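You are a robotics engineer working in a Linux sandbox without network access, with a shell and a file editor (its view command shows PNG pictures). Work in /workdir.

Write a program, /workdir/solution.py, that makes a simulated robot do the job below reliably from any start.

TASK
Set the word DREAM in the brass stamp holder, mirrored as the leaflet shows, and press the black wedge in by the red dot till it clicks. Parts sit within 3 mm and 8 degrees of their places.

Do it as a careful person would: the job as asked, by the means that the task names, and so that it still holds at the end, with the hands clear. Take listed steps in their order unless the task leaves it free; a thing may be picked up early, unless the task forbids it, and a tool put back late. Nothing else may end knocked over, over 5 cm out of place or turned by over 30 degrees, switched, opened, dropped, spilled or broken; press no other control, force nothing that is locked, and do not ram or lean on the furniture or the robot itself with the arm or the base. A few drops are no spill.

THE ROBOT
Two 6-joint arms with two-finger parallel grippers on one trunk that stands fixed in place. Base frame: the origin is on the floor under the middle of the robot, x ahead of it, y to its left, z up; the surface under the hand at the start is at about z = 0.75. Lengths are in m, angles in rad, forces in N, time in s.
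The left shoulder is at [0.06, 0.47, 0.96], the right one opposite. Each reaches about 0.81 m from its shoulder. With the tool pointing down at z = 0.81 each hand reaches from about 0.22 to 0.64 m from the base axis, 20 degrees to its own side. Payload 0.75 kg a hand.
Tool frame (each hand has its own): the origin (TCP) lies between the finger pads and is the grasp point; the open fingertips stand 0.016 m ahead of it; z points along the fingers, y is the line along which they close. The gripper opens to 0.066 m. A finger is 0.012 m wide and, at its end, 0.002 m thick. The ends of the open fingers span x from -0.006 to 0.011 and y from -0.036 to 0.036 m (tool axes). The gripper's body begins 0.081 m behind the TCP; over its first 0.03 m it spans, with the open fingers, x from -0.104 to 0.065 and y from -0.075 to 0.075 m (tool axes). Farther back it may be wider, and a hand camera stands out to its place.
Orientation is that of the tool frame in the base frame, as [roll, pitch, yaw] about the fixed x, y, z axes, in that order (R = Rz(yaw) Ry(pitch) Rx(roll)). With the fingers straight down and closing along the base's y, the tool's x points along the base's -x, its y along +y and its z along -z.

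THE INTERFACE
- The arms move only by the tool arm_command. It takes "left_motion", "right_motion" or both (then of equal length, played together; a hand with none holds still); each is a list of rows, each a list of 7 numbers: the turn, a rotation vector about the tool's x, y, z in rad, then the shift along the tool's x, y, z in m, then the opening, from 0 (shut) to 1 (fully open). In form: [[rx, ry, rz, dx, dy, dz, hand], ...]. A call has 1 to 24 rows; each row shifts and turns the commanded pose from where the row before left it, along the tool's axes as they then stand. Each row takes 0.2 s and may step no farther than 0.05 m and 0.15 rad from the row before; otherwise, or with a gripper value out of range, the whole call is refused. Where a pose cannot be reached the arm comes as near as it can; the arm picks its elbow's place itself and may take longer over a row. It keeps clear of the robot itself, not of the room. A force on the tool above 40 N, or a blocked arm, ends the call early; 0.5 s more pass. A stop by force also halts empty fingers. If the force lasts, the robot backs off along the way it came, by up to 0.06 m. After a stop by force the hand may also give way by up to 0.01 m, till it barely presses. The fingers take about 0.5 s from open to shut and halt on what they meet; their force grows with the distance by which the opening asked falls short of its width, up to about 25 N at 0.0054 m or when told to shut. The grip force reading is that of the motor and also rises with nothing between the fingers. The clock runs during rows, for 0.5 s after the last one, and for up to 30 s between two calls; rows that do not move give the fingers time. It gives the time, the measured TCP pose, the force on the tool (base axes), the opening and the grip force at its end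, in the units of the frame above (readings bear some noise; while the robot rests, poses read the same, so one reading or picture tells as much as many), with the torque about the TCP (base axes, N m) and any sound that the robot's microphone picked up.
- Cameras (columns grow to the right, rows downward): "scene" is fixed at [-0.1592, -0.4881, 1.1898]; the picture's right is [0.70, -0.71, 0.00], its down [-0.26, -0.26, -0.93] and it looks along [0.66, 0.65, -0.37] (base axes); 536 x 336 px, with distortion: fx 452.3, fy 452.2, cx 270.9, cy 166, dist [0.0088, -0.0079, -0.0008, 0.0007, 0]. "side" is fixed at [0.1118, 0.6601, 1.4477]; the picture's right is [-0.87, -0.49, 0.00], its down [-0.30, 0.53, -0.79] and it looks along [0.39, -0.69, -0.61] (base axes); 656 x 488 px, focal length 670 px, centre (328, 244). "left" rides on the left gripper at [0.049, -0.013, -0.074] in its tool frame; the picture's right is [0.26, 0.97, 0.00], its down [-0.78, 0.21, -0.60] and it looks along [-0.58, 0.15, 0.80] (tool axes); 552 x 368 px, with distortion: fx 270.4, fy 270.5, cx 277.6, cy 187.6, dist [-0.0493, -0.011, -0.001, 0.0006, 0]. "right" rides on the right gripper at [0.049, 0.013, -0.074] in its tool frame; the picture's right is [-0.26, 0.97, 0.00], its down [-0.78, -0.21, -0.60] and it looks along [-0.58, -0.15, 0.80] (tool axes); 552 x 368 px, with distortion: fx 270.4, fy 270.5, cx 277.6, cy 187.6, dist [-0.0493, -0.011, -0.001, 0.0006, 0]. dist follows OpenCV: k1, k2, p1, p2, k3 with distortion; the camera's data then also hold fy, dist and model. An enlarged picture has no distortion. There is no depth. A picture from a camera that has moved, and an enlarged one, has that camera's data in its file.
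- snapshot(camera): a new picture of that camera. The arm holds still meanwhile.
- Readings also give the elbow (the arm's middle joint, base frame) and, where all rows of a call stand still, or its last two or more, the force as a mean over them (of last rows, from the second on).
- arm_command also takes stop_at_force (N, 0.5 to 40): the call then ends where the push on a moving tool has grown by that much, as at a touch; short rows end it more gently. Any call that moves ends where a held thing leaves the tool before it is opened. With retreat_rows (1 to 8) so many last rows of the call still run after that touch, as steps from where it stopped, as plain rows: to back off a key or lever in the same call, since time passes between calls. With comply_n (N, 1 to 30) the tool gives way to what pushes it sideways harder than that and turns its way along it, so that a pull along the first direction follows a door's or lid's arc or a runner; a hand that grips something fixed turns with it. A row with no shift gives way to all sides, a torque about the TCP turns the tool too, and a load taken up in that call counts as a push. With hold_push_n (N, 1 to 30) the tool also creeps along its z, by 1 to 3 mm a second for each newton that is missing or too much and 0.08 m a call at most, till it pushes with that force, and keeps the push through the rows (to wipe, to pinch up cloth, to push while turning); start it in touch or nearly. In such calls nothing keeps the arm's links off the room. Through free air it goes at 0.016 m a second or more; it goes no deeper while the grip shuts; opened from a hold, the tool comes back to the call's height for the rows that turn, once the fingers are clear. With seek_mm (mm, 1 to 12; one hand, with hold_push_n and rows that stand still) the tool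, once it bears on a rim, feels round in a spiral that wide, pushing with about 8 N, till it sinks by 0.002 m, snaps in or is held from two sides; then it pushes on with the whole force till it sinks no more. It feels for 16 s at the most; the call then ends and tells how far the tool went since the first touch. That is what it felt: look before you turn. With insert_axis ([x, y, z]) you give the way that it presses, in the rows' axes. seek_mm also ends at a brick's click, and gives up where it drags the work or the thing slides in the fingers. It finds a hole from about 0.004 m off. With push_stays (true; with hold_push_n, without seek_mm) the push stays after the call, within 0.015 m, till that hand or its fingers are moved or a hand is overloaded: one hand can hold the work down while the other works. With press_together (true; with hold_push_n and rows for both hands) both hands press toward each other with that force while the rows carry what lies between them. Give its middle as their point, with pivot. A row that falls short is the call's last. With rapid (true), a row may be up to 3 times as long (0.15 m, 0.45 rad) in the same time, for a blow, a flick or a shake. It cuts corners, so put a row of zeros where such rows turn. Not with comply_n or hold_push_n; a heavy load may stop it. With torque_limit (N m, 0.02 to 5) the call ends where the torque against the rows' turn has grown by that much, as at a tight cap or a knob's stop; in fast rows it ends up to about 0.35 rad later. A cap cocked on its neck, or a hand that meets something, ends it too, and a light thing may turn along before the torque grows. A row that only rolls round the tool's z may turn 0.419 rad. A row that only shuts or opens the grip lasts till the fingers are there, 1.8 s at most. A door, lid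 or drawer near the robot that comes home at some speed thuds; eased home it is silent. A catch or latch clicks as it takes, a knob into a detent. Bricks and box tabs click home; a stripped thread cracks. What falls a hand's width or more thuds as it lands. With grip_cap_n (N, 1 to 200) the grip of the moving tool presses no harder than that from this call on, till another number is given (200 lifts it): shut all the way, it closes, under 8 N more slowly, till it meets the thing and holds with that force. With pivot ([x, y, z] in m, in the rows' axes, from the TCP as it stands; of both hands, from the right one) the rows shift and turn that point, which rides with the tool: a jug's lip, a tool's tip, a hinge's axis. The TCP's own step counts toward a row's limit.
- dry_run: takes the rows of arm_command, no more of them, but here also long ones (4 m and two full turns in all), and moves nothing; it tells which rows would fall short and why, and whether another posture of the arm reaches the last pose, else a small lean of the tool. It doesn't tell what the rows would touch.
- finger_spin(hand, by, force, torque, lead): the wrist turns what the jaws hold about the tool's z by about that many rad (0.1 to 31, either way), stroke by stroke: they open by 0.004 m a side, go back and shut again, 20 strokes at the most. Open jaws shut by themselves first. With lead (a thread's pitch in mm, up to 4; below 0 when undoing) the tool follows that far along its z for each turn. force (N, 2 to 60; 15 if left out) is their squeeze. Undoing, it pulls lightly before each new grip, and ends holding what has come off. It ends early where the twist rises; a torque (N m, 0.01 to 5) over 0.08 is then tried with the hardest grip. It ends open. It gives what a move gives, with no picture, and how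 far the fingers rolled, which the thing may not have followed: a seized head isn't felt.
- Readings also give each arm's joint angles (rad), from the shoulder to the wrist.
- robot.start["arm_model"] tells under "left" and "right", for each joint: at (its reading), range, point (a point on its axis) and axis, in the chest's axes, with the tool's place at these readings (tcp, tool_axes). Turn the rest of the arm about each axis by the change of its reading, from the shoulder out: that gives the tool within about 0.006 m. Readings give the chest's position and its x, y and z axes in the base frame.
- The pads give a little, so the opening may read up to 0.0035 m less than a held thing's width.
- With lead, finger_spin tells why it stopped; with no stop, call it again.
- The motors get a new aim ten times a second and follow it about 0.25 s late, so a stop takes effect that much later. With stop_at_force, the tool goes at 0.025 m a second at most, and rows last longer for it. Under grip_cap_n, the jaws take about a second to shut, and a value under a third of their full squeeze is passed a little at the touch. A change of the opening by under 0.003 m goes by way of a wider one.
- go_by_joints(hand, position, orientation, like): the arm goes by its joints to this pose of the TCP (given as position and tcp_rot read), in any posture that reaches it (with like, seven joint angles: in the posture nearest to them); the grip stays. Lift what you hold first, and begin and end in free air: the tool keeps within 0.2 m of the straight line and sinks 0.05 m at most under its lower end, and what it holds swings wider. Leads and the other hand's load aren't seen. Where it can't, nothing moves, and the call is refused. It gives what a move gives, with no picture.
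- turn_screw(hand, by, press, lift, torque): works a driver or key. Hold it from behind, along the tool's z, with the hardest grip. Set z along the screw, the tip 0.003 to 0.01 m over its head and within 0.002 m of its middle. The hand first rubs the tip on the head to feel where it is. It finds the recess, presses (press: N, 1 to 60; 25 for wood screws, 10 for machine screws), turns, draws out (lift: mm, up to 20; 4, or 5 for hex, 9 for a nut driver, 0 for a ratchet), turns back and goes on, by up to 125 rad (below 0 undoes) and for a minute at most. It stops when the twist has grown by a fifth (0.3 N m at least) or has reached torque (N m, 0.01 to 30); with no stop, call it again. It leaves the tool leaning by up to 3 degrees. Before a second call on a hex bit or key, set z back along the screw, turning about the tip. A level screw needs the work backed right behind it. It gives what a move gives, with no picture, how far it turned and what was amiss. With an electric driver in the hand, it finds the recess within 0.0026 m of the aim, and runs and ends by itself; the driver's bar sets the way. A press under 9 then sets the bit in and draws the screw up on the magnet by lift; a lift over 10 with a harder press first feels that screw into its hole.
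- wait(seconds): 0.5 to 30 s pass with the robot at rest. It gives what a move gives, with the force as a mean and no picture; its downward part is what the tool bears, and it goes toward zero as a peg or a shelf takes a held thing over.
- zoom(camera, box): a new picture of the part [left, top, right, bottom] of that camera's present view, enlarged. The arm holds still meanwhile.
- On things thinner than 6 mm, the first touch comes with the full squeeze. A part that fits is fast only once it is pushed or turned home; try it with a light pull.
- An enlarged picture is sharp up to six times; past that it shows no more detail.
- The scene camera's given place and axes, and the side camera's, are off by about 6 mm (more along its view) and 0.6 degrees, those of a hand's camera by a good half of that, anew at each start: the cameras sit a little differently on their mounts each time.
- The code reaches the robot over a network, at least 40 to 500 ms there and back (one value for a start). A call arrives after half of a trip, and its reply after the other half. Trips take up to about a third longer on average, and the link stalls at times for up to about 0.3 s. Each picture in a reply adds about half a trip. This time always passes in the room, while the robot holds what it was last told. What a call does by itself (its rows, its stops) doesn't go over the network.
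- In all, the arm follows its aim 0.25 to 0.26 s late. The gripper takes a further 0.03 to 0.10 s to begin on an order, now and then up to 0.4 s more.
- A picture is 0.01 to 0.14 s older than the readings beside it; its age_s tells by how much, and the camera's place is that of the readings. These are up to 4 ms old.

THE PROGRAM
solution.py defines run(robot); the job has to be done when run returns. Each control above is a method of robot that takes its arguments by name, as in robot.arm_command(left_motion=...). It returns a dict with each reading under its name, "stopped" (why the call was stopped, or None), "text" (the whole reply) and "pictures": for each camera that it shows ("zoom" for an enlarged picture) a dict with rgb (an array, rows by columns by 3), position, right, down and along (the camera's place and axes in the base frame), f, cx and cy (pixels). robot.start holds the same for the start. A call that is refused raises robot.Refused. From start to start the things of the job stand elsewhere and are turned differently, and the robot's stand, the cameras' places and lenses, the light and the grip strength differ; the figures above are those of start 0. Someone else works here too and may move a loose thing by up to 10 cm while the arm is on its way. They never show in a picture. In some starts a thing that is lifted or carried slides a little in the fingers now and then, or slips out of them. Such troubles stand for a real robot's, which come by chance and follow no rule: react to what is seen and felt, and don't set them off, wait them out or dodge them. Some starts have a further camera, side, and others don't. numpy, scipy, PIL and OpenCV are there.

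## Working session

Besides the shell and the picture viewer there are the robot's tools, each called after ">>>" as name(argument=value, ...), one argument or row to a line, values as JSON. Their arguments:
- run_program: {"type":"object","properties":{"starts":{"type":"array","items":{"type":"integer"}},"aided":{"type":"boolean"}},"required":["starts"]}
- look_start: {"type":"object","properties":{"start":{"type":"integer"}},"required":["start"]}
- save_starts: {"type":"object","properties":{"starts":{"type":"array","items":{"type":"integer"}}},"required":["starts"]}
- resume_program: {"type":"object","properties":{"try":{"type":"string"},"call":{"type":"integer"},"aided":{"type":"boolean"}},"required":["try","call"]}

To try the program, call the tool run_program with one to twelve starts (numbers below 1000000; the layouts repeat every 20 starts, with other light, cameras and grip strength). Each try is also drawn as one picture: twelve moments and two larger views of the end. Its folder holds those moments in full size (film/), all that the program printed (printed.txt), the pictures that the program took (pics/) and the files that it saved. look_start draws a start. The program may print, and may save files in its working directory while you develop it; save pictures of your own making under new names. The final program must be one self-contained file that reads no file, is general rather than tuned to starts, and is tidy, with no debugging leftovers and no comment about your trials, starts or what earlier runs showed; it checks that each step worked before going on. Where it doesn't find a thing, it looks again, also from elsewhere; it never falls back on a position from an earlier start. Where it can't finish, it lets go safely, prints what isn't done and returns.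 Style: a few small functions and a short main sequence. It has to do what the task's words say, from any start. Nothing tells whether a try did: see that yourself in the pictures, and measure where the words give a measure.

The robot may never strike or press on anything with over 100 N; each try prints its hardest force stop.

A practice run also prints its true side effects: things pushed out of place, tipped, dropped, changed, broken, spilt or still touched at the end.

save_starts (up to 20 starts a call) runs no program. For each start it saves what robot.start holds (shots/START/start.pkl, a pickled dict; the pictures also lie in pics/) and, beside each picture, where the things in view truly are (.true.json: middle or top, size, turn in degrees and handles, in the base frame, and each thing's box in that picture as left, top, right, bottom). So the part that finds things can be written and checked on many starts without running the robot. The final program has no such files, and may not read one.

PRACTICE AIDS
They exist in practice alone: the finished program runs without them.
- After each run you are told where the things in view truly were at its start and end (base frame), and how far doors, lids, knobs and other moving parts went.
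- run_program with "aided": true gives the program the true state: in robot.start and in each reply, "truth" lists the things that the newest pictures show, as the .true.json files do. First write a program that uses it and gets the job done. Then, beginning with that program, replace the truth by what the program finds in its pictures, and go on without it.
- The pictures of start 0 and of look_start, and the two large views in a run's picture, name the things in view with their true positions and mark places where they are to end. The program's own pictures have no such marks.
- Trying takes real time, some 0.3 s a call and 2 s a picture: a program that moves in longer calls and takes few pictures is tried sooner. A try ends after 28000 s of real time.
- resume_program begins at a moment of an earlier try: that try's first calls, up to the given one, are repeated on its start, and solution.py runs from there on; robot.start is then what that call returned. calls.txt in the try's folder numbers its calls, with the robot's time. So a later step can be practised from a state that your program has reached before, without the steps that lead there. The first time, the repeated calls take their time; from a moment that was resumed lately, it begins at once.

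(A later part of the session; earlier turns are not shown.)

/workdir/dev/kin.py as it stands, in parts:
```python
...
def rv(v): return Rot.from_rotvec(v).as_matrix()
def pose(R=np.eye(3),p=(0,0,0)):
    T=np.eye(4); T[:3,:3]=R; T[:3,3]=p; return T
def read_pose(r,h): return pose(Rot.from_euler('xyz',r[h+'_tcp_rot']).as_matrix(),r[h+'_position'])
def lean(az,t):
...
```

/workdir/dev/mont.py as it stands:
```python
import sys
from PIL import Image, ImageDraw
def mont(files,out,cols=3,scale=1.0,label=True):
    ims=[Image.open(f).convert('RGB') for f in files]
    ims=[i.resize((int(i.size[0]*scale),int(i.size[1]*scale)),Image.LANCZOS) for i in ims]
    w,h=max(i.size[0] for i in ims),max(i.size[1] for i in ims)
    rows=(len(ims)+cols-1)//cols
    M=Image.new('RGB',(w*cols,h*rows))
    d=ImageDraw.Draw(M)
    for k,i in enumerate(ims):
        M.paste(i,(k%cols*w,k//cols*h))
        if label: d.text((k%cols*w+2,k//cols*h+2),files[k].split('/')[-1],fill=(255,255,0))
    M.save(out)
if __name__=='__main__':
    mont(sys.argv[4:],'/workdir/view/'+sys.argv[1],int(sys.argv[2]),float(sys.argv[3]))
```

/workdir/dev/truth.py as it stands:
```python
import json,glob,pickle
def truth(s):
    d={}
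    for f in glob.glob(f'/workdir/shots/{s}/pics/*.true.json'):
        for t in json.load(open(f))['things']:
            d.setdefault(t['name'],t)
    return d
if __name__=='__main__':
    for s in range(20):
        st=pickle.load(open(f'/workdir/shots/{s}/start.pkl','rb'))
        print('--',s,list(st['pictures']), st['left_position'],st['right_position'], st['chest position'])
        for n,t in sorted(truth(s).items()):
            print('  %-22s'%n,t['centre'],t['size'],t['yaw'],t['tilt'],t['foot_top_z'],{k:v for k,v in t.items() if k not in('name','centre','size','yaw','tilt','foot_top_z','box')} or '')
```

View /workdir/view/a.png

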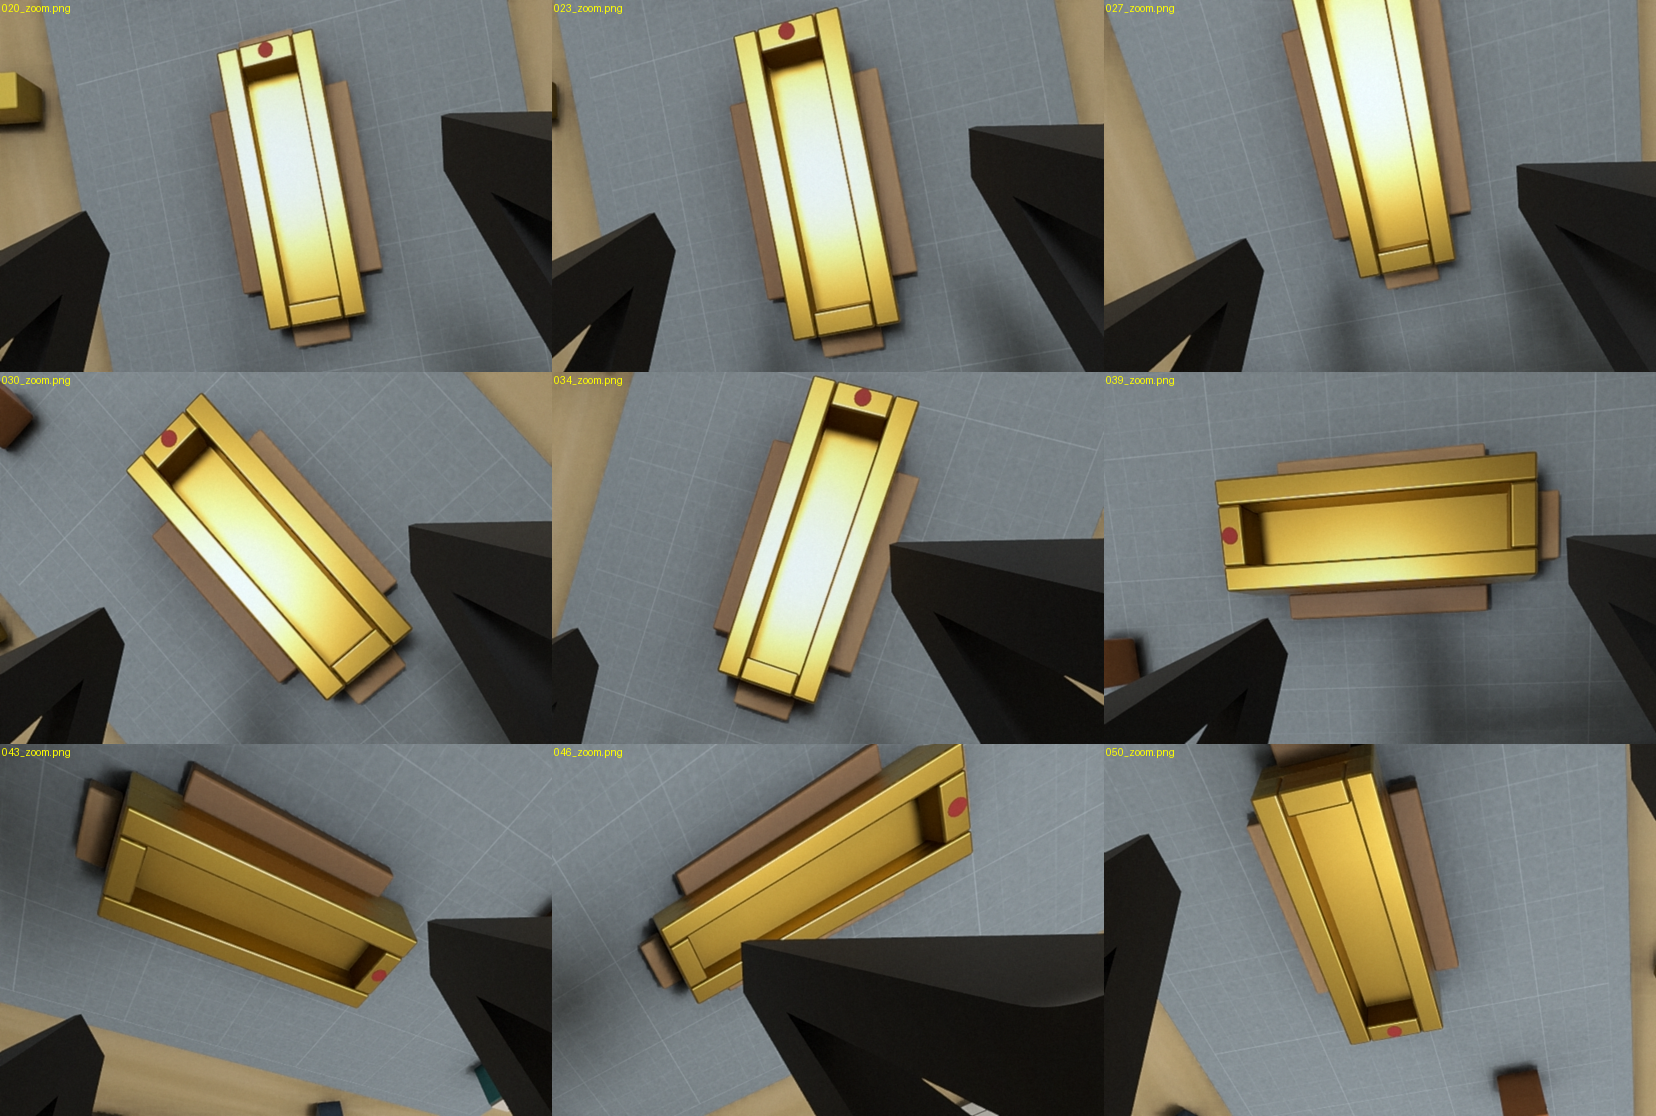

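View /workdir/view/b.png

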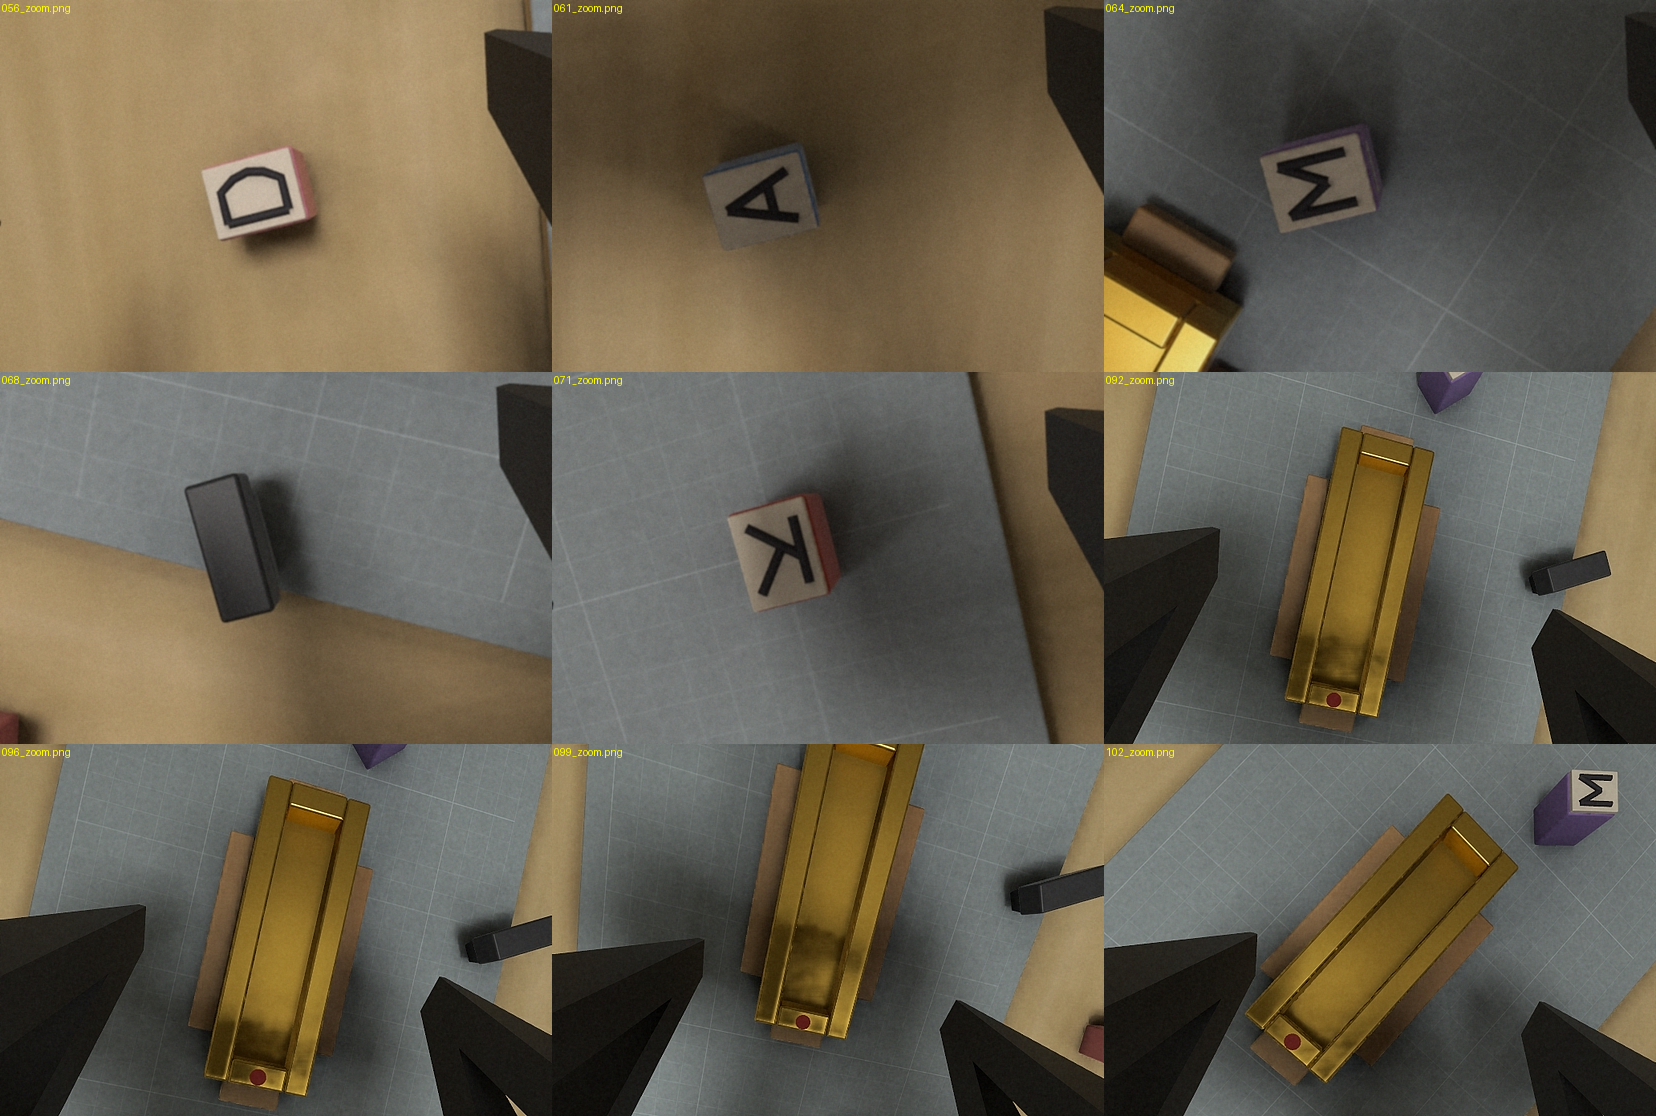

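```bash
cd /workdir
cat > dev/vis0.py <<'E'
import cv2, numpy as np
from kin import *
MM=1e-3
CUBE=np.array([[x,y,z] for x in (-1,1) for y in (-1,1) for z in (-1,1)],float)
EDGES=np.array([(a,b) for a in range(8) for b in range(a) if bin(a^b).count('1')==1])
FACES=np.array([(0,1,3,2),(4,6,7,5),(0,4,5,1),(2,3,7,6),(0,2,6,4),(1,5,7,3)])
def apply(T,P): return P@T[:3,:3].T+T[:3,3]
def box(c,s,yaw=0): return (CUBE*s/2@rv(Z*yaw).T+c)*MM
class View:
    def __init__(s,p):
        s.T=pose(Rot.from_matrix(np.c_[p['right'],p['down'],p['along']]).as_matrix(),p['position'])
        s.f=p['f']; s.c=np.array([p['cx'],p['cy']])-.5; s.rgb=p['rgb']
        if 'dist' in p:
            s.rgb=cv2.undistort(s.rgb,np.array([[s.f,0,s.c[0]],[0,p['fy'],s.c[1]],[0,0,1]]),np.array(p['dist']))
        s.img=cv2.GaussianBlur(s.rgb.astype(np.float32),(0,0),0.8)
    def px(s,P):
        Q=apply(np.linalg.inv(s.T),P); return s.f*Q[...,:2]/Q[...,2:]+s.c
    def rays(s,uv): return np.concatenate([(uv-s.c)/s.f,np.ones_like(uv[...,:1])],-1)@s.T[:3,:3].T
    def inside(s,uv,m=3): return ((uv>m)&(uv<np.array(s.rgb.shape[1::-1])-1-m)).all(-1)
    def at(s,uv): 
        uv=uv.astype(np.float32); return cv2.remap(s.img,uv[...,0],uv[...,1],cv2.INTER_LINEAR,borderMode=cv2.BORDER_REPLICATE)
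def cast(o,rays,solids):
    F=solids[:,FACES]; n=np.cross(F[:,:,2]-F[:,:,0],F[:,:,3]-F[:,:,1]); c=F.mean(2)
    n*=np.sign(np.sum(n*(c-solids.mean(1)[:,None]),-1))[...,None]
    den=n@rays.T; t=np.sum(n*(c-o),-1)[...,None]/np.where(den==0,1e-30,den)
    tin=np.where(den<0,t,-np.inf); near=tin.max(1); far=np.where(den>=0,t,np.inf).min(1)
    near=np.where((near<far)&(near>0),near,np.inf); k=near.argmin(0); i=np.arange(len(rays))
    hit=np.isfinite(near[k,i])
    return near[k,i],np.where(hit,k,-1),tin[k,:,i].argmax(1)
def samples(v,solids,tones,others=(),step=4):
    """edge id, fraction, polarity of the visible edges"""
    A,B=solids[:,EDGES[:,0]].reshape(-1,3),solids[:,EDGES[:,1]].reshape(-1,3)
    a,b=v.px(A),v.px(B); L=np.linalg.norm(b-a,axis=1); cnt=np.minimum(L//step,60).astype(int)
    e=np.repeat(np.arange(len(L)),cnt); w=np.concatenate([(np.arange(c)+1)/(c+1) for c in cnt])
    P=A[e]+w[:,None]*(B-A)[e]; uv=v.px(P); t=((b-a)/L[:,None])[e]; n=t[:,::-1]*[-1,1]
    allS=np.concatenate([solids,np.reshape(others,(-1,8,3))]); o=v.T[:3,3]
    d,k,f=cast(o,v.rays(uv),allS); ok=(d>(P-o)@v.T[:3,2]-3e-4)&v.inside(uv)
    _,k1,f1=cast(o,v.rays(uv-n*.7),allS); _,k2,f2=cast(o,v.rays(uv+n*.7),allS)
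    tn=np.r_[tones,np.full(len(allS)-len(solids)+1,np.nan)]; t1,t2=tn[k1],tn[k2]
    ok&=(t1!=t2)|((f1!=f2)&(t1>0))
    sign=np.where(t1==0,1,np.where(t2==0,-1,0))
    return e[ok],w[ok],sign[ok]
def points(solids,e,w):
    A,B=solids[:,EDGES[:,0]].reshape(-1,3)[e],solids[:,EDGES[:,1]].reshape(-1,3)[e]
    return A+w[:,None]*(B-A),(B-A)/np.linalg.norm(B-A,axis=1)[:,None]
def normals(v,P,D):
    uv=v.px(P); t=v.px(P+1e-4*D)-uv; t/=np.linalg.norm(t,axis=1)[:,None]; return uv,t,t[:,::-1]*[-1,1]
def strength(v,uv,t,n,sign,rad):
    s=np.arange(-rad-1,rad+1.01,.5)
    pr=sum(v.at((uv+k*t)[:,None]+s[:,None]*n[:,None]) for k in (-1.5,0,1.5))/3
    g=(pr[:,4:]-pr[:,:-4])/np.sqrt(pr[:,2:-2].mean(-1,keepdims=True)+10)
    m=np.linalg.norm(g,axis=-1); m=np.where(sign[:,None]*g.sum(-1)<0,0,m)
    return s[2:-2],m
def match(v,uv,t,n,sign,rad):
    s,m=strength(v,uv,t,n,sign,rad)
    pk=(m[:,1:-1]>=m[:,:-2])&(m[:,1:-1]>m[:,2:])
    j=np.argmax(np.where(pk,np.sqrt(m[:,1:-1])*np.exp(-.7*(s[1:-1]/rad)**2),0),1)+1; i=np.arange(len(j))
    a,b,c=m[i,j-1],m[i,j],m[i,j+1]
    off=s[j]+.25*np.clip((a-c)/np.minimum(a-2*b+c,-1e-6),-1,1)
    return off,np.where(pk[i,j-1],b*b/(b*b+1.0),0)
def moved(T,x): return T@pose(rv(x[3:6]),x[:3])
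def shift(v,solids,tones,T,others,R):
    S=apply(T,solids); e,w,sg=samples(v,S,tones,others,6); uv,t,n=normals(v,*points(S,e,w))
    g=[cv2.Sobel(cv2.GaussianBlur(np.sqrt(v.img+10),(0,0),1),-1,*d)/4 for d in((1,0),(0,1))]
    g=[np.pad(a,((R,R),(R,R),(0,0))) for a in g]; sc=np.zeros((2*R+1,2*R+1),np.float32)
    for (x,y),nn,s in zip(np.round(uv).astype(int),n.astype(np.float32),sg):
        sl=np.s_[y:y+2*R+1,x:x+2*R+1]; d=g[0][sl]*nn[0]+g[1][sl]*nn[1]; c=g[0][sl]*nn[1]-g[1][sl]*nn[0]
        m=np.maximum((d*d-c*c).sum(-1),0)*(s*d.sum(-1)>=0); sc+=m/(m+.25)
    sc=cv2.GaussianBlur(sc,(0,0),1.5); y,x=np.unravel_index(sc.argmax(),sc.shape)
    z=(T[:3,3]-v.T[:3,3])@v.T[:3,2]
    return pose(p=v.T[:3,:3]@[x-R,y-R,0]*z/v.f)@T,sc.max()/len(e)
def fit(v,solids,tones,T,others=(),sig=(.01,)*3+(.1,)*3,rads=(10,7,5,4,3,2,2)):
    T0=T; W=1/np.array(sig)
    for rad in rads:
        e,w,sg=samples(v,apply(T,solids),tones,others); P,D=points(solids,e,w)
        uv,t,n=normals(v,apply(T,P),D@T[:3,:3].T); off,wt=match(v,uv,t,n,sg,rad)
        J=np.stack([np.sum((v.px(apply(moved(T,x*1e-6),P))-uv)*n,1)/1e-6 for x in np.eye(6)],1)
        E=np.linalg.inv(T0)@T; x0=np.r_[E[:3,3],Rot.from_matrix(E[:3,:3]).as_rotvec()]; x=np.zeros(6)
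        for _ in range(5):
            r=off-J@x; k=wt/(1+(r/(.3*rad))**2)**2/4
            H=J.T@(J*k[:,None])+np.diag(W*W); x=np.linalg.solve(H,J.T@(k*off)-W*W*x0)
        T=moved(T,x)
    return T,np.mean(wt*(abs(r)<1.5)),np.sqrt(np.diag(np.linalg.inv(H)))
def draw(v,solids,tones,T,others=(),k=2):
    im=cv2.resize(v.rgb,None,fx=k,fy=k,interpolation=cv2.INTER_CUBIC); S=apply(T,solids)
    e,w,sg=samples(v,S,tones,others)
    for p,s in zip(v.px(points(S,e,w)[0]),sg): cv2.circle(im,tuple(np.round(((p+.5)*k-.5)*16).astype(int)),14,(0,255,0) if s else (0,80,255),-1,cv2.LINE_AA,4)
    return im
def sheet(ims,name,cols=3):
    h,w=max(i.shape[0] for i in ims),max(i.shape[1] for i in ims); M=np.zeros((h*((len(ims)+cols-1)//cols),w*cols,3),np.uint8)
    for k,i in enumerate(ims): M[k//cols*h:k//cols*h+i.shape[0],k%cols*w:k%cols*w+i.shape[1]]=i
    cv2.imwrite('/workdir/view/'+name,M[...,::-1])
def holder(L=112,W=39,wl=9,we=9,we2=9,H=24,dep=16,sl=72,sw=8,se=20,sh=7,gap=.5):
    S=[box((0,s*(W-wl)/2,-dep/2),(L,wl,dep)) for s in(-1,1)]+[box((s*(L-e)/2,0,-dep/2),(e,W-2*wl,dep)) for s,e in((-1,we),(1,we2))]
    S+=[box((0,0,-(H+dep)/2),(L,W,H-dep))]
    S+=[box((0,s*((W+sw)/2+gap),sh/2-H),(sl,sw,sh)) for s in(-1,1)]+[box((s*((L+sw)/2+gap),0,sh/2-H),(sw,se,sh)) for s in(-1,1)]
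    return np.array(S),np.array([1,2,3,4,5,6,6,6,6.])
def finger(s,gap):
    return np.array([[x*(.008 if z>0 else .03)+.002,s*(gap/2-.001+(y>0)*(.005 if z>0 else .035)),.018 if z>0 else -.05] for x,y,z in CUBE])
def fingers(r,h): return apply(read_pose(r,h),np.array([finger(s,r[h+'_finger_gap']) for s in(-1,1)]))
def load(run):
    L=pickle.load(open(f'/workdir/runs/{run}/log.pkl','rb')); out=[]; last=None
    for n,k,r in L:
        if 'right_position' in r: last=r
        if n=='zoom': out.append((k['camera'],View(r['pictures']['zoom']),last))
    return L,out
E
cat > dev/t1.py <<'E'
from vis0 import *
import time
L,Zs=load('005_start3')
S,tn=holder(); T0=pose(rv(-Z*np.pi/2),[.505,-.01,.782]); ims=[]
for i in (8,10,12,13,14,15):
    h,v,r=Zs[i]; t=time.time(); F=fingers(r,h)
    T,sc=shift(v,S,tn,T0,F,50); T,q,sd=fit(v,S,tn,T,F)
    print(h,round(sc,2),round(q,2),np.round((T[:3,3]-T0[:3,3])*1e3,1),np.round(np.degrees(Rot.from_matrix(T[:3,:3]@T0[:3,:3].T).as_rotvec()),2),np.round(sd*([1e3]*3+[57]*3),2),round(time.time()-t,2))
    ims.append(draw(v,S,tn,T,F)[:,100:1000])
sheet(ims[:4],'a.png',2)
E
cd dev; python3 t1.py
```

```text
right 0.62 0.51 [-1.7  6.   1.8] [-0.59  5.72 -0.78] [0.55 0.07 0.5  0.5  0.84 0.1 ] 0.24
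right 0.63 0.56 [0.6 1.7 0.3] [-2.79 -5.05 -0.45] [0.18 0.09 0.57 0.51 0.69 0.11] 0.25
right 0.52 0.7 [ 7.8 -1.8  2.7] [ 0.56 -8.6  -1.06] [0.17 0.07 0.39 0.34 0.65 0.12] 0.31
right 0.48 0.5 [ 0.2 -9.2  2.3] [-0.2  -2.1  -1.14] [0.13 0.19 0.37 0.39 0.43 0.23] 0.3
right 0.53 0.48 [-4.2 -4.7  2.4] [-4.31  2.45 -2.61] [0.22 0.25 0.65 0.38 0.69 0.28] 0.3
right 0.49 0.65 [ 5.6 -2.8 -4.3] [-2.92 -8.14 -1.71] [0.36 0.08 0.63 0.44 0.39 0.11] 0.33
```

View /workdir/view/a.png

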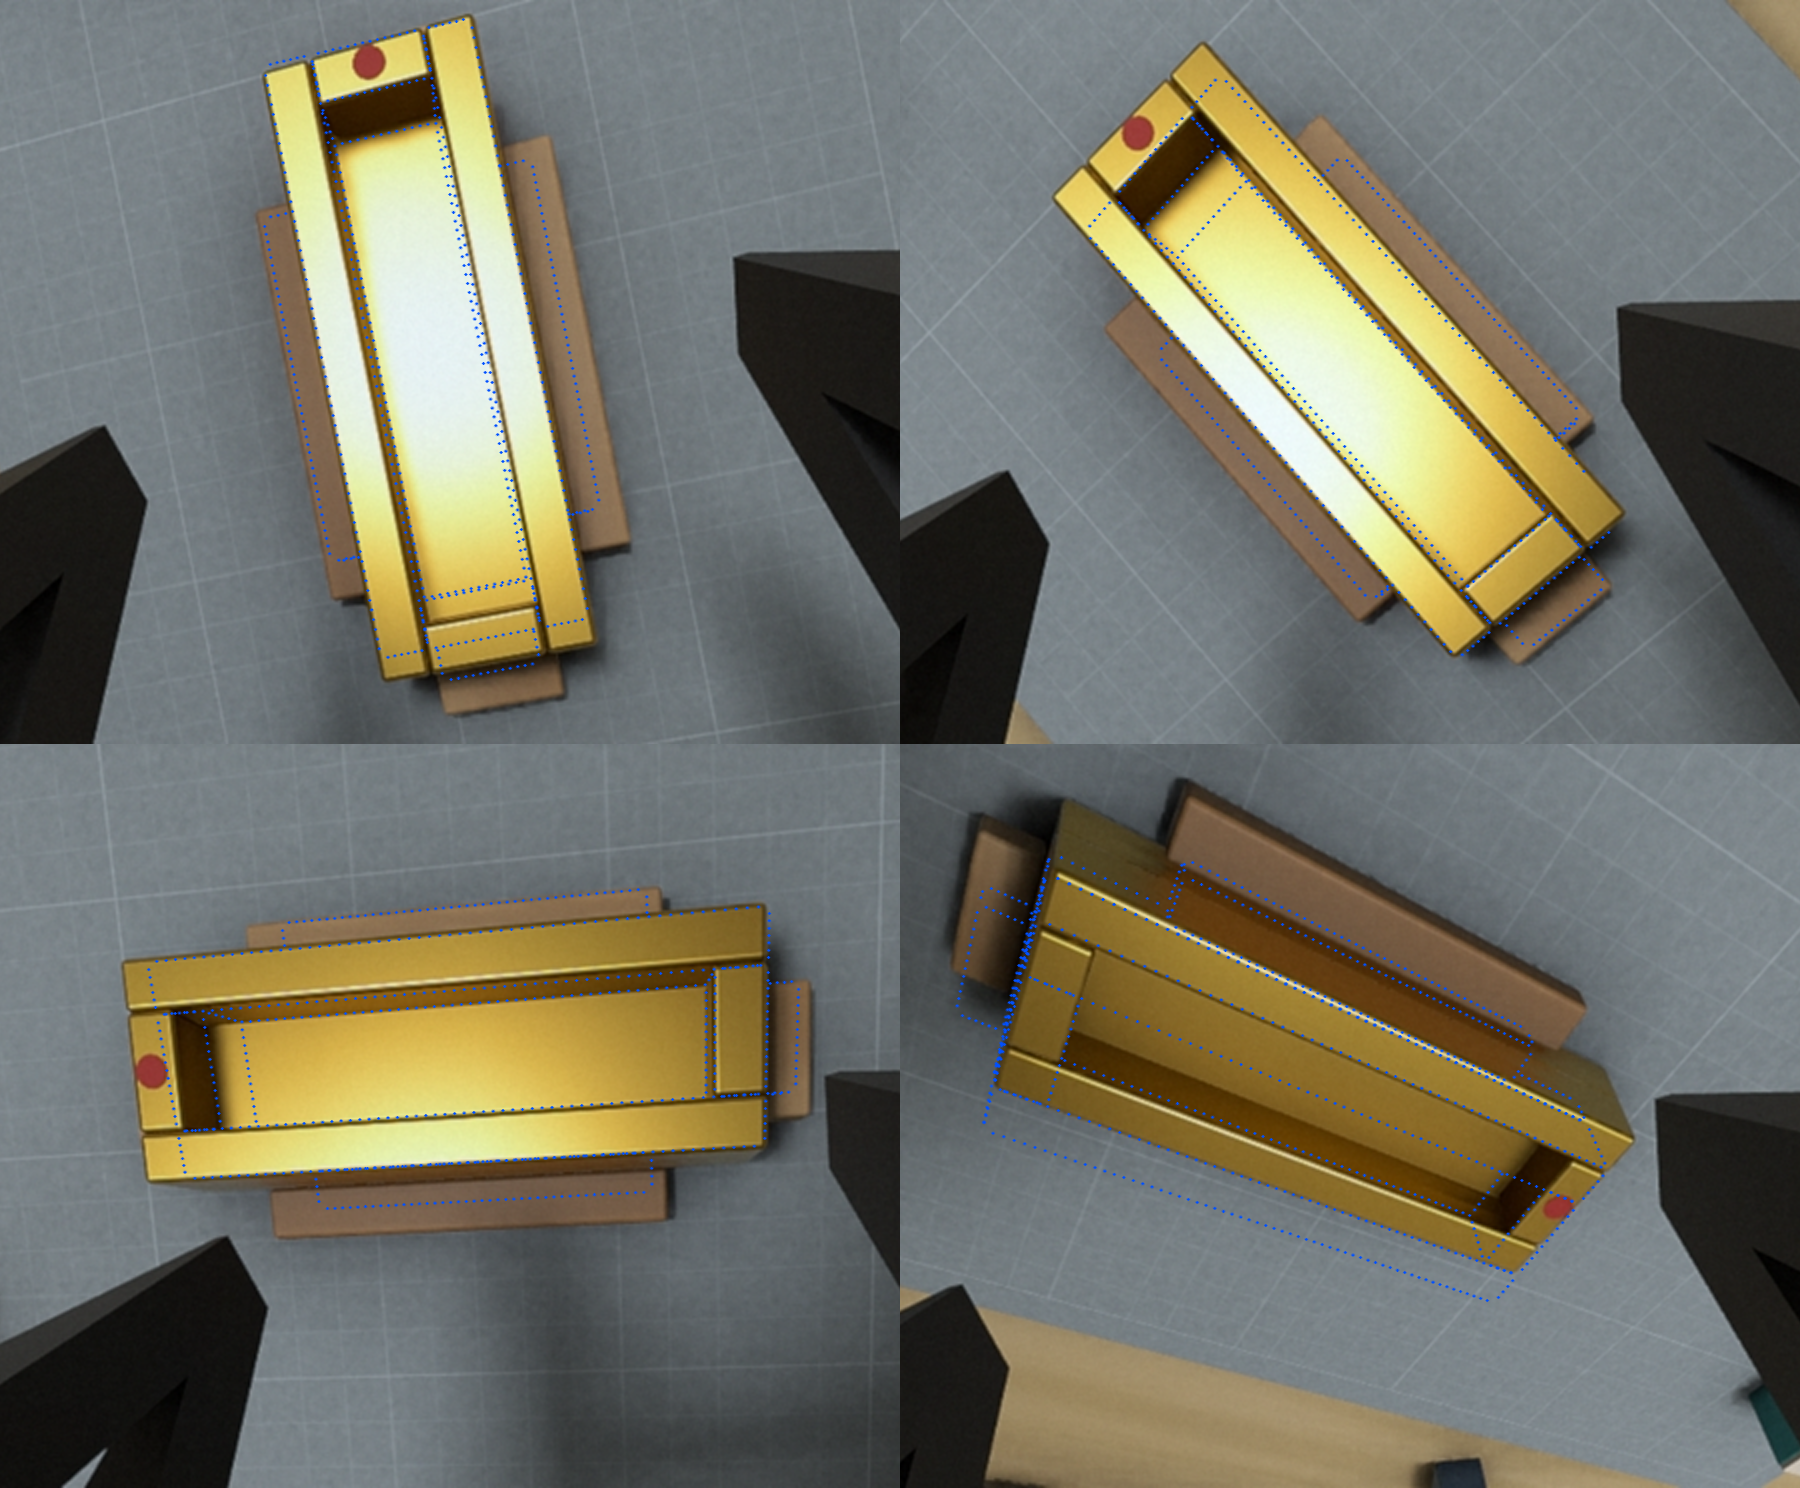

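```bash
cd /workdir/dev; cat > t2.py <<'E'
from vis0 import *
from scipy.optimize import least_squares
L,Zs=load('005_start3')
T0=pose(rv(-Z*np.pi/2),[.505,-.01,.782])
# x: - is red-dot end ; y: + is far from robot
names=['W','li','wi','dep','sl','sy','sz','ex','ey']; p0=np.array([39,94,21,16,80,30,17,66,12.])
def pts(p):
    W,li,wi,dep,sl,sy,sz,ex,ey=p
    return {'o':lambda a,b:(a*56,b*W/2,0),'i':lambda a,b:(a*li/2,b*wi/2,0),'f':lambda a,b:(a*li/2,b*wi/2,-dep),'s':lambda a,b:(a*sl/2,b*sy,-sz),'e':lambda a,b:(a*ex,b*ey,-sz)}
obs={8:((0,0),[('o',-1,-1,263,74),('o',-1,1,473,16),('o',1,1,596,641),('o',1,-1,384,680),('i',-1,-1,320,101),('i',-1,1,430,71),('i',1,1,537,606),('i',1,-1,426,626),('f',-1,-1,336,141),('f',-1,1,443,120),('s',-1,-1,257,212),('s',1,-1,333,600),('s',-1,1,549,137),('s',1,1,629,545),('e',1,-1,446,714),('e',1,1,564,694)]),
12:((0,744),[('o',-1,1,123,962),('o',1,1,766,905),('o',1,-1,766,1147),('o',-1,-1,147,1181),('i',-1,1,175,1013),('i',1,1,712,968),('i',1,-1,714,1094),('i',-1,-1,181,1130),('f',-1,1,215,1023),('s',-1,1,248,926),('s',1,1,659,887),('s',-1,-1,273,1237),('s',1,-1,667,1218),('e',1,1,809,981),('e',1,-1,809,1114)]),
10:((900,0),[('o',-1,-1,1054,197),('o',-1,1,1203,42),('o',1,1,1623,514),('o',1,-1,1455,656),('s',-1,-1,1106,328),('s',1,-1,1364,620),('s',-1,1,1321,116),('s',1,1,1592,420),('e',1,-1,1519,663),('e',1,1,1609,586),('f',-1,-1,1146,222),('f',-1,1,1219,151)]),
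13:((900,744),[('o',1,-1,1055,872),('o',-1,-1,1634,1140),('o',-1,1,1535,1250),('o',1,1,1004,1050),('s',1,-1,1188,795),('s',-1,-1,1585,1007),('e',1,-1,980,828),('e',1,1,953,965)])}
def res(x):
    P=pts(x[:9]); out=[]
    for j,(i,(o,ob)) in enumerate(obs.items()):
        T=moved(T0,x[9+6*j:15+6*j]); v=Zs[i][1]
        for k,a,b,u,w in ob: out.append(v.px(apply(T,np.array(P[k](a,b))*MM))-((np.array([u-o[0]+100,w-o[1]])+.5)/2-.5))
    return np.ravel(out)
s=least_squares(res,np.r_[p0,np.zeros(24)],x_scale='jac')
print(dict(zip(names,np.round(s.x[:9],2))),np.std(s.fun))
print(np.round(s.x[9:].reshape(4,6)*([1e3]*3+[57.3]*3),1))
E
python3 t2.py
```

```text
{'W': np.float64(37.31), 'li': np.float64(95.44), 'wi': np.float64(20.39), 'dep': np.float64(13.86), 'sl': np.float64(79.06), 'sy': np.float64(29.34), 'sz': np.float64(15.37), 'ex': np.float64(66.5), 'ey': np.float64(11.7)} 1.8072487286461183
[[-2.3 -1.   7.9 -1.8 -1.5 -0.7]
 [ 0.2  6.1 10.9  0.6  0.  -1.3]
 [-2.4  0.9  7.3 -0.6  1.  -0.8]
 [ 8.6 -8.  -2.1 -5.4  1.1  0.2]]
```

```bash
cd /workdir/dev; cat >> vis0.py <<'E'
def shapefit(model,p0,items,rads=(4,3,3,2,2,2),psig=3.):
    """items: [view,T,others]; model(**p)->solids,tones"""
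    names=list(p0); p=np.array([p0[n] for n in names],float); pi=p.copy()
    mk=lambda p: model(**dict(zip(names,p)))
    for rad in rads:
        S,tn=mk(p); dS=[mk(p+d*1e-3)[0] for d in np.eye(len(p))]; H=np.eye(len(p))/psig**2; g=(pi-p)/psig**2
        for it in items:
            v,T,F=it; T,q,sd=fit(v,S,tn,T,F,rads=(rad,rad)); it[1]=T
            e,w,sg=samples(v,apply(T,S),tn,F); P,D=points(S,e,w)
            uv,t,n=normals(v,apply(T,P),D@T[:3,:3].T); off,wt=match(v,uv,t,n,sg,rad)
            J=np.stack([np.sum((v.px(apply(moved(T,x*1e-6),P))-uv)*n,1)/1e-6 for x in np.eye(6)],1)
            K=np.stack([np.sum((v.px(apply(T,points(s,e,w)[0]))-uv)*n,1)/1e-3 for s in dS],1)
            k=wt/(1+(off/(.5*rad))**2)**2; A=np.linalg.inv(J.T@(J*k[:,None])+np.eye(6))
            K2=K-J@(A@(J.T@(K*k[:,None]))); H+=K2.T@(K2*k[:,None]); g+=K2.T@(k*off)
        p=p+np.linalg.solve(H,g)
    return dict(zip(names,[float(a) for a in np.round(p,2)]))
def robust(v,S,tn,T0,F,R=50,scales=(.92,.96,1,1.04,1.08)):
    best=None
    for k in scales:
        T=T0.copy(); T[:3,3]=v.T[:3,3]+k*(T0[:3,3]-v.T[:3,3])
        T,sc=shift(v,S,tn,T,F,R); T,q,sd=fit(v,S,tn,T,F)
        if best is None or q>best[1]: best=(T,q,sd)
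    return best
E
cat > t3.py <<'E'
from vis0 import *
def hm(W=37.3,wl=8.4,we=8.3,we2=8.3,dep=14,sl=79,sw=10,sw2=10,se=23.4,sh=8,H=24,gap=.5,L=112):
    S,t=holder(L=L,W=W,wl=wl,we=we,we2=we2,dep=dep,sl=sl,sw=sw,se=se,sh=sh,H=H,gap=gap); S[7:]=holder(L=L,W=W,sw=sw2,se=se,sh=sh,H=H,gap=gap)[0][7:]; return S,t
if __name__=='__main__':
  S,tn=hm(); T0=pose(rv(-Z*np.pi/2),[.505,-.01,.782]); items=[]
  for run in ('005_start3','005_start0'):
    L,Zs=load(run)
    for i,(h,v,r) in enumerate(Zs):
        if np.linalg.norm(v.px(T0[:3,3])-[276,186])>60 or v.f>900 and 0: continue
        F=fingers(r,h); T,q,sd=robust(v,S,tn,T0,F)
        print(run,i,h,round(q,2),np.round((T[:3,3]-T0[:3,3])*1e3,1),np.round(np.degrees(Rot.from_matrix(T[:3,:3]@T0[:3,:3].T).as_rotvec()),2))
        if q>.6: items.append([v,T,F])
  p=shapefit(hm,dict(W=37.3,wl=8.4,we=8.3,we2=8.3,dep=14,sl=79,sw=10,sw2=10,se=23.4,sh=8,H=24,gap=.5),items,rads=(5,4,3,3,2,2,2,2)); print(p)
  S,tn=hm(**p); pickle.dump(items,open('items_h.pkl','wb'))
  sheet([draw(v,S,tn,T,F)[:,100:1000] for v,T,F in [items[i] for i in (8,11,-3,-2)]],'a.png',2)
E
time python3 t3.py
```

```text
005_start3 0 right 0.79 [-1.5  2.7 10. ] [-5.39  0.57 -1.09]
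005_start3 1 right 0.8 [-1.5  2.8  9.9] [-5.38  0.62 -1.08]
005_start3 2 right 0.78 [-1.5  2.8 10. ] [-5.41  0.52 -1.1 ]
005_start3 3 right 0.79 [-1.5  2.8 10. ] [-5.44  0.59 -1.1 ]
005_start3 4 right 0.79 [-1.5  2.8  9.9] [-5.41  0.6  -1.08]
005_start3 5 right 0.78 [-1.5  2.8  9.9] [-5.42  0.6  -1.08]
005_start3 6 right 0.79 [-1.4  2.8  9.9] [-5.41  0.58 -1.08]
005_start3 7 right 0.8 [-1.4  2.8  9.9] [-5.37  0.62 -1.05]
005_start3 8 right 0.82 [-1.1  2.2  9.3] [-2.43  2.68 -0.5 ]
005_start3 9 right 0.79 [1.4 4.9 9.8] [ 0.62  1.08 -1.3 ]
005_start3 10 right 0.8 [ 0.6  2.8 10.3] [-1.85  0.45 -0.75]
005_start3 11 right 0.73 [-1.8 -2.3  9.7] [-0.33  1.25 -0.76]
005_start3 12 right 0.77 [ 6.2 -0.3  9.6] [ 0.65 -6.85 -1.06]
005_start3 13 right 0.64 [  9.3  -9.4 -20. ] [ 1.38  5.86 -0.15]
005_start3 14 right 0.68 [-5.9 -0.2  6.8] [-2.66  0.05 -2.17]
005_start3 15 right 0.69 [  2.9 -13.7   6. ] [-2.54 -1.23 -1.94]
005_start3 23 left 0.73 [ 2.3  2.8 -9.4] [ 3.75  1.08 -3.69]
005_start3 24 left 0.73 [ 2.3  2.8 -9.4] [ 3.83  1.08 -3.67]
005_start3 25 left 0.74 [  2.    3.  -11.7] [ 5.45  0.93 -4.06]
005_start3 26 left 0.77 [ 2.3  3.8 -9.7] [ 5.34  0.9  -3.78]
005_start3 27 left 0.76 [ 2.1  3.8 -9.4] [ 5.36 -0.26 -4.24]
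005_start3 28 left 0.76 [ 2.5  3.8 -9.6] [ 5.33  0.93 -3.78]
005_start3 29 left 0.75 [ 2.4  3.8 -9.8] [ 5.18  0.85 -3.8 ]
005_start3 30 left 0.78 [  2.    3.  -11.3] [ 5.57  0.56 -4.14]
005_start3 31 left 0.73 [  1.3   0.9 -10.6] [ 6.38  1.35 -4.04]
005_start3 32 left 0.69 [ 3.   3.5 -9.4] [ 3.78  1.02 -3.33]
005_start3 33 left 0.75 [ 1.1  1.1 -9.1] [ 3.71  0.7  -3.78]
005_start3 34 left 0.74 [  1.1   1.1 -14.3] [ 3.53  2.   -3.28]
005_start3 35 left 0.63 [ 6.   7.6 -8.4] [ 2.67 -3.33 -1.85]
005_start3 36 left 0.42 [-4.2  3.6  0.7] [ 1.06 -2.32 -2.64]
005_start3 37 left 0.6 [-1.8  4.6 -0.6] [ 0.28 -2.4  -3.5 ]
005_start3 38 left 0.62 [-4.8  7.9 -6.9] [ 5.97 -0.96 -2.19]
005_start0 0 right 0.74 [-2.8 -2.7 -8.2] [-5.58  1.04  0.9 ]
005_start0 1 right 0.75 [-2.8 -2.7 -8.3] [-5.66  1.08  0.9 ]
005_start0 2 right 0.7 [-2.7 -2.5 -7. ] [-5.8   0.19  0.97]
005_start0 3 right 0.71 [-2.8 -2.5 -7.1] [-5.73  0.2   1.  ]
005_start0 4 right 0.73 [-2.7 -2.7 -7.7] [-5.48  1.09  0.9 ]
005_start0 5 right 0.73 [-2.7 -2.6 -7.9] [-5.94  1.2   0.89]
005_start0 6 right 0.7 [-2.7 -2.6 -6.5] [-5.68  0.21  0.99]
005_start0 7 right 0.78 [-2.7 -2.5 -6.2] [-5.97 -0.35  1.06]
005_start0 8 right 0.77 [-5.5  0.3 -8.1] [-5.44  0.91  1.37]
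005_start0 9 right 0.76 [ 0.2  1.3 -3.1] [-6.59 -0.82  0.46]
005_start0 10 right 0.77 [-5.3  5.4 -1.9] [-4.45 -3.18  1.8 ]
005_start0 11 right 0.75 [ -1.9  -3.1 -11.7] [-6.63  0.91  0.23]
005_start0 12 right 0.77 [2.7 8.7 8.5] [-1.73 -5.82  1.65]
005_start0 13 right 0.57 [-2.9 -2.3  2.6] [-3.58 -3.93  0.87]
005_start0 14 right 0.72 [ 3.9 -3.5 -0. ] [-6.1  -3.27 -0.77]
005_start0 15 right 0.62 [  8.1 -10.6  -2.6] [-5.52 -3.97 -0.25]
005_start0 21 left 0.77 [-2.6  3.4  5.6] [ 2.86  2.42 -0.43]
005_start0 22 left 0.77 [-2.5  3.4  5.7] [ 2.84  2.6  -0.38]
005_start0 23 left 0.77 [-2.5  3.4  5.8] [ 2.87  2.56 -0.4 ]
005_start0 24 left 0.78 [-2.6  5.7  7.3] [ 1.13  1.43 -0.68]
005_start0 25 left 0.76 [-2.5  3.4  5.6] [ 2.87  2.65 -0.38]
005_start0 26 left 0.77 [-2.5  3.4  5.6] [ 2.84  2.61 -0.42]
005_start0 27 left 0.76 [-2.5  5.4  6.7] [ 1.19  2.37 -0.23]
005_start0 28 left 0.78 [-2.6  3.3  5.4] [ 2.84  2.63 -0.41]
005_start0 29 left 0.73 [-2.7  2.7  4.8] [ 3.35  1.95 -0.94]
005_start0 30 left 0.77 [-0.9  0.9  6.6] [ 1.06  1.05 -0.35]
005_start0 31 left 0.83 [-2.2  1.1  4.4] [4.75 1.67 0.35]
005_start0 32 left 0.72 [-0.9  3.7  7.3] [ 2.79  0.37 -0.37]
005_start0 33 left 0.75 [2.1 3.4 4.8] [ 2.02 -5.33  0.9 ]
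005_start0 34 left 0.68 [-3.2  8.5  3.1] [-0.41 -0.38 -0.78]
005_start0 35 left 0.68 [-4.8  8.8 10. ] [ 1.52 -1.49  0.79]
005_start0 36 left 0.6 [ 0.7 12.   6.9] [2.86 0.84 1.11]
{'W': 38.18, 'wl': 8.13, 'we': 7.72, 'we2': 7.54, 'dep': 14.19, 'sl': 80.46, 'sw': 10.97, 'sw2': 10.99, 'se': 23.78, 'sh': 5.8, 'H': 23.03, 'gap': 0.1}
real	2m2.573s
user	2m0.766s
sys	0m1.736s
```

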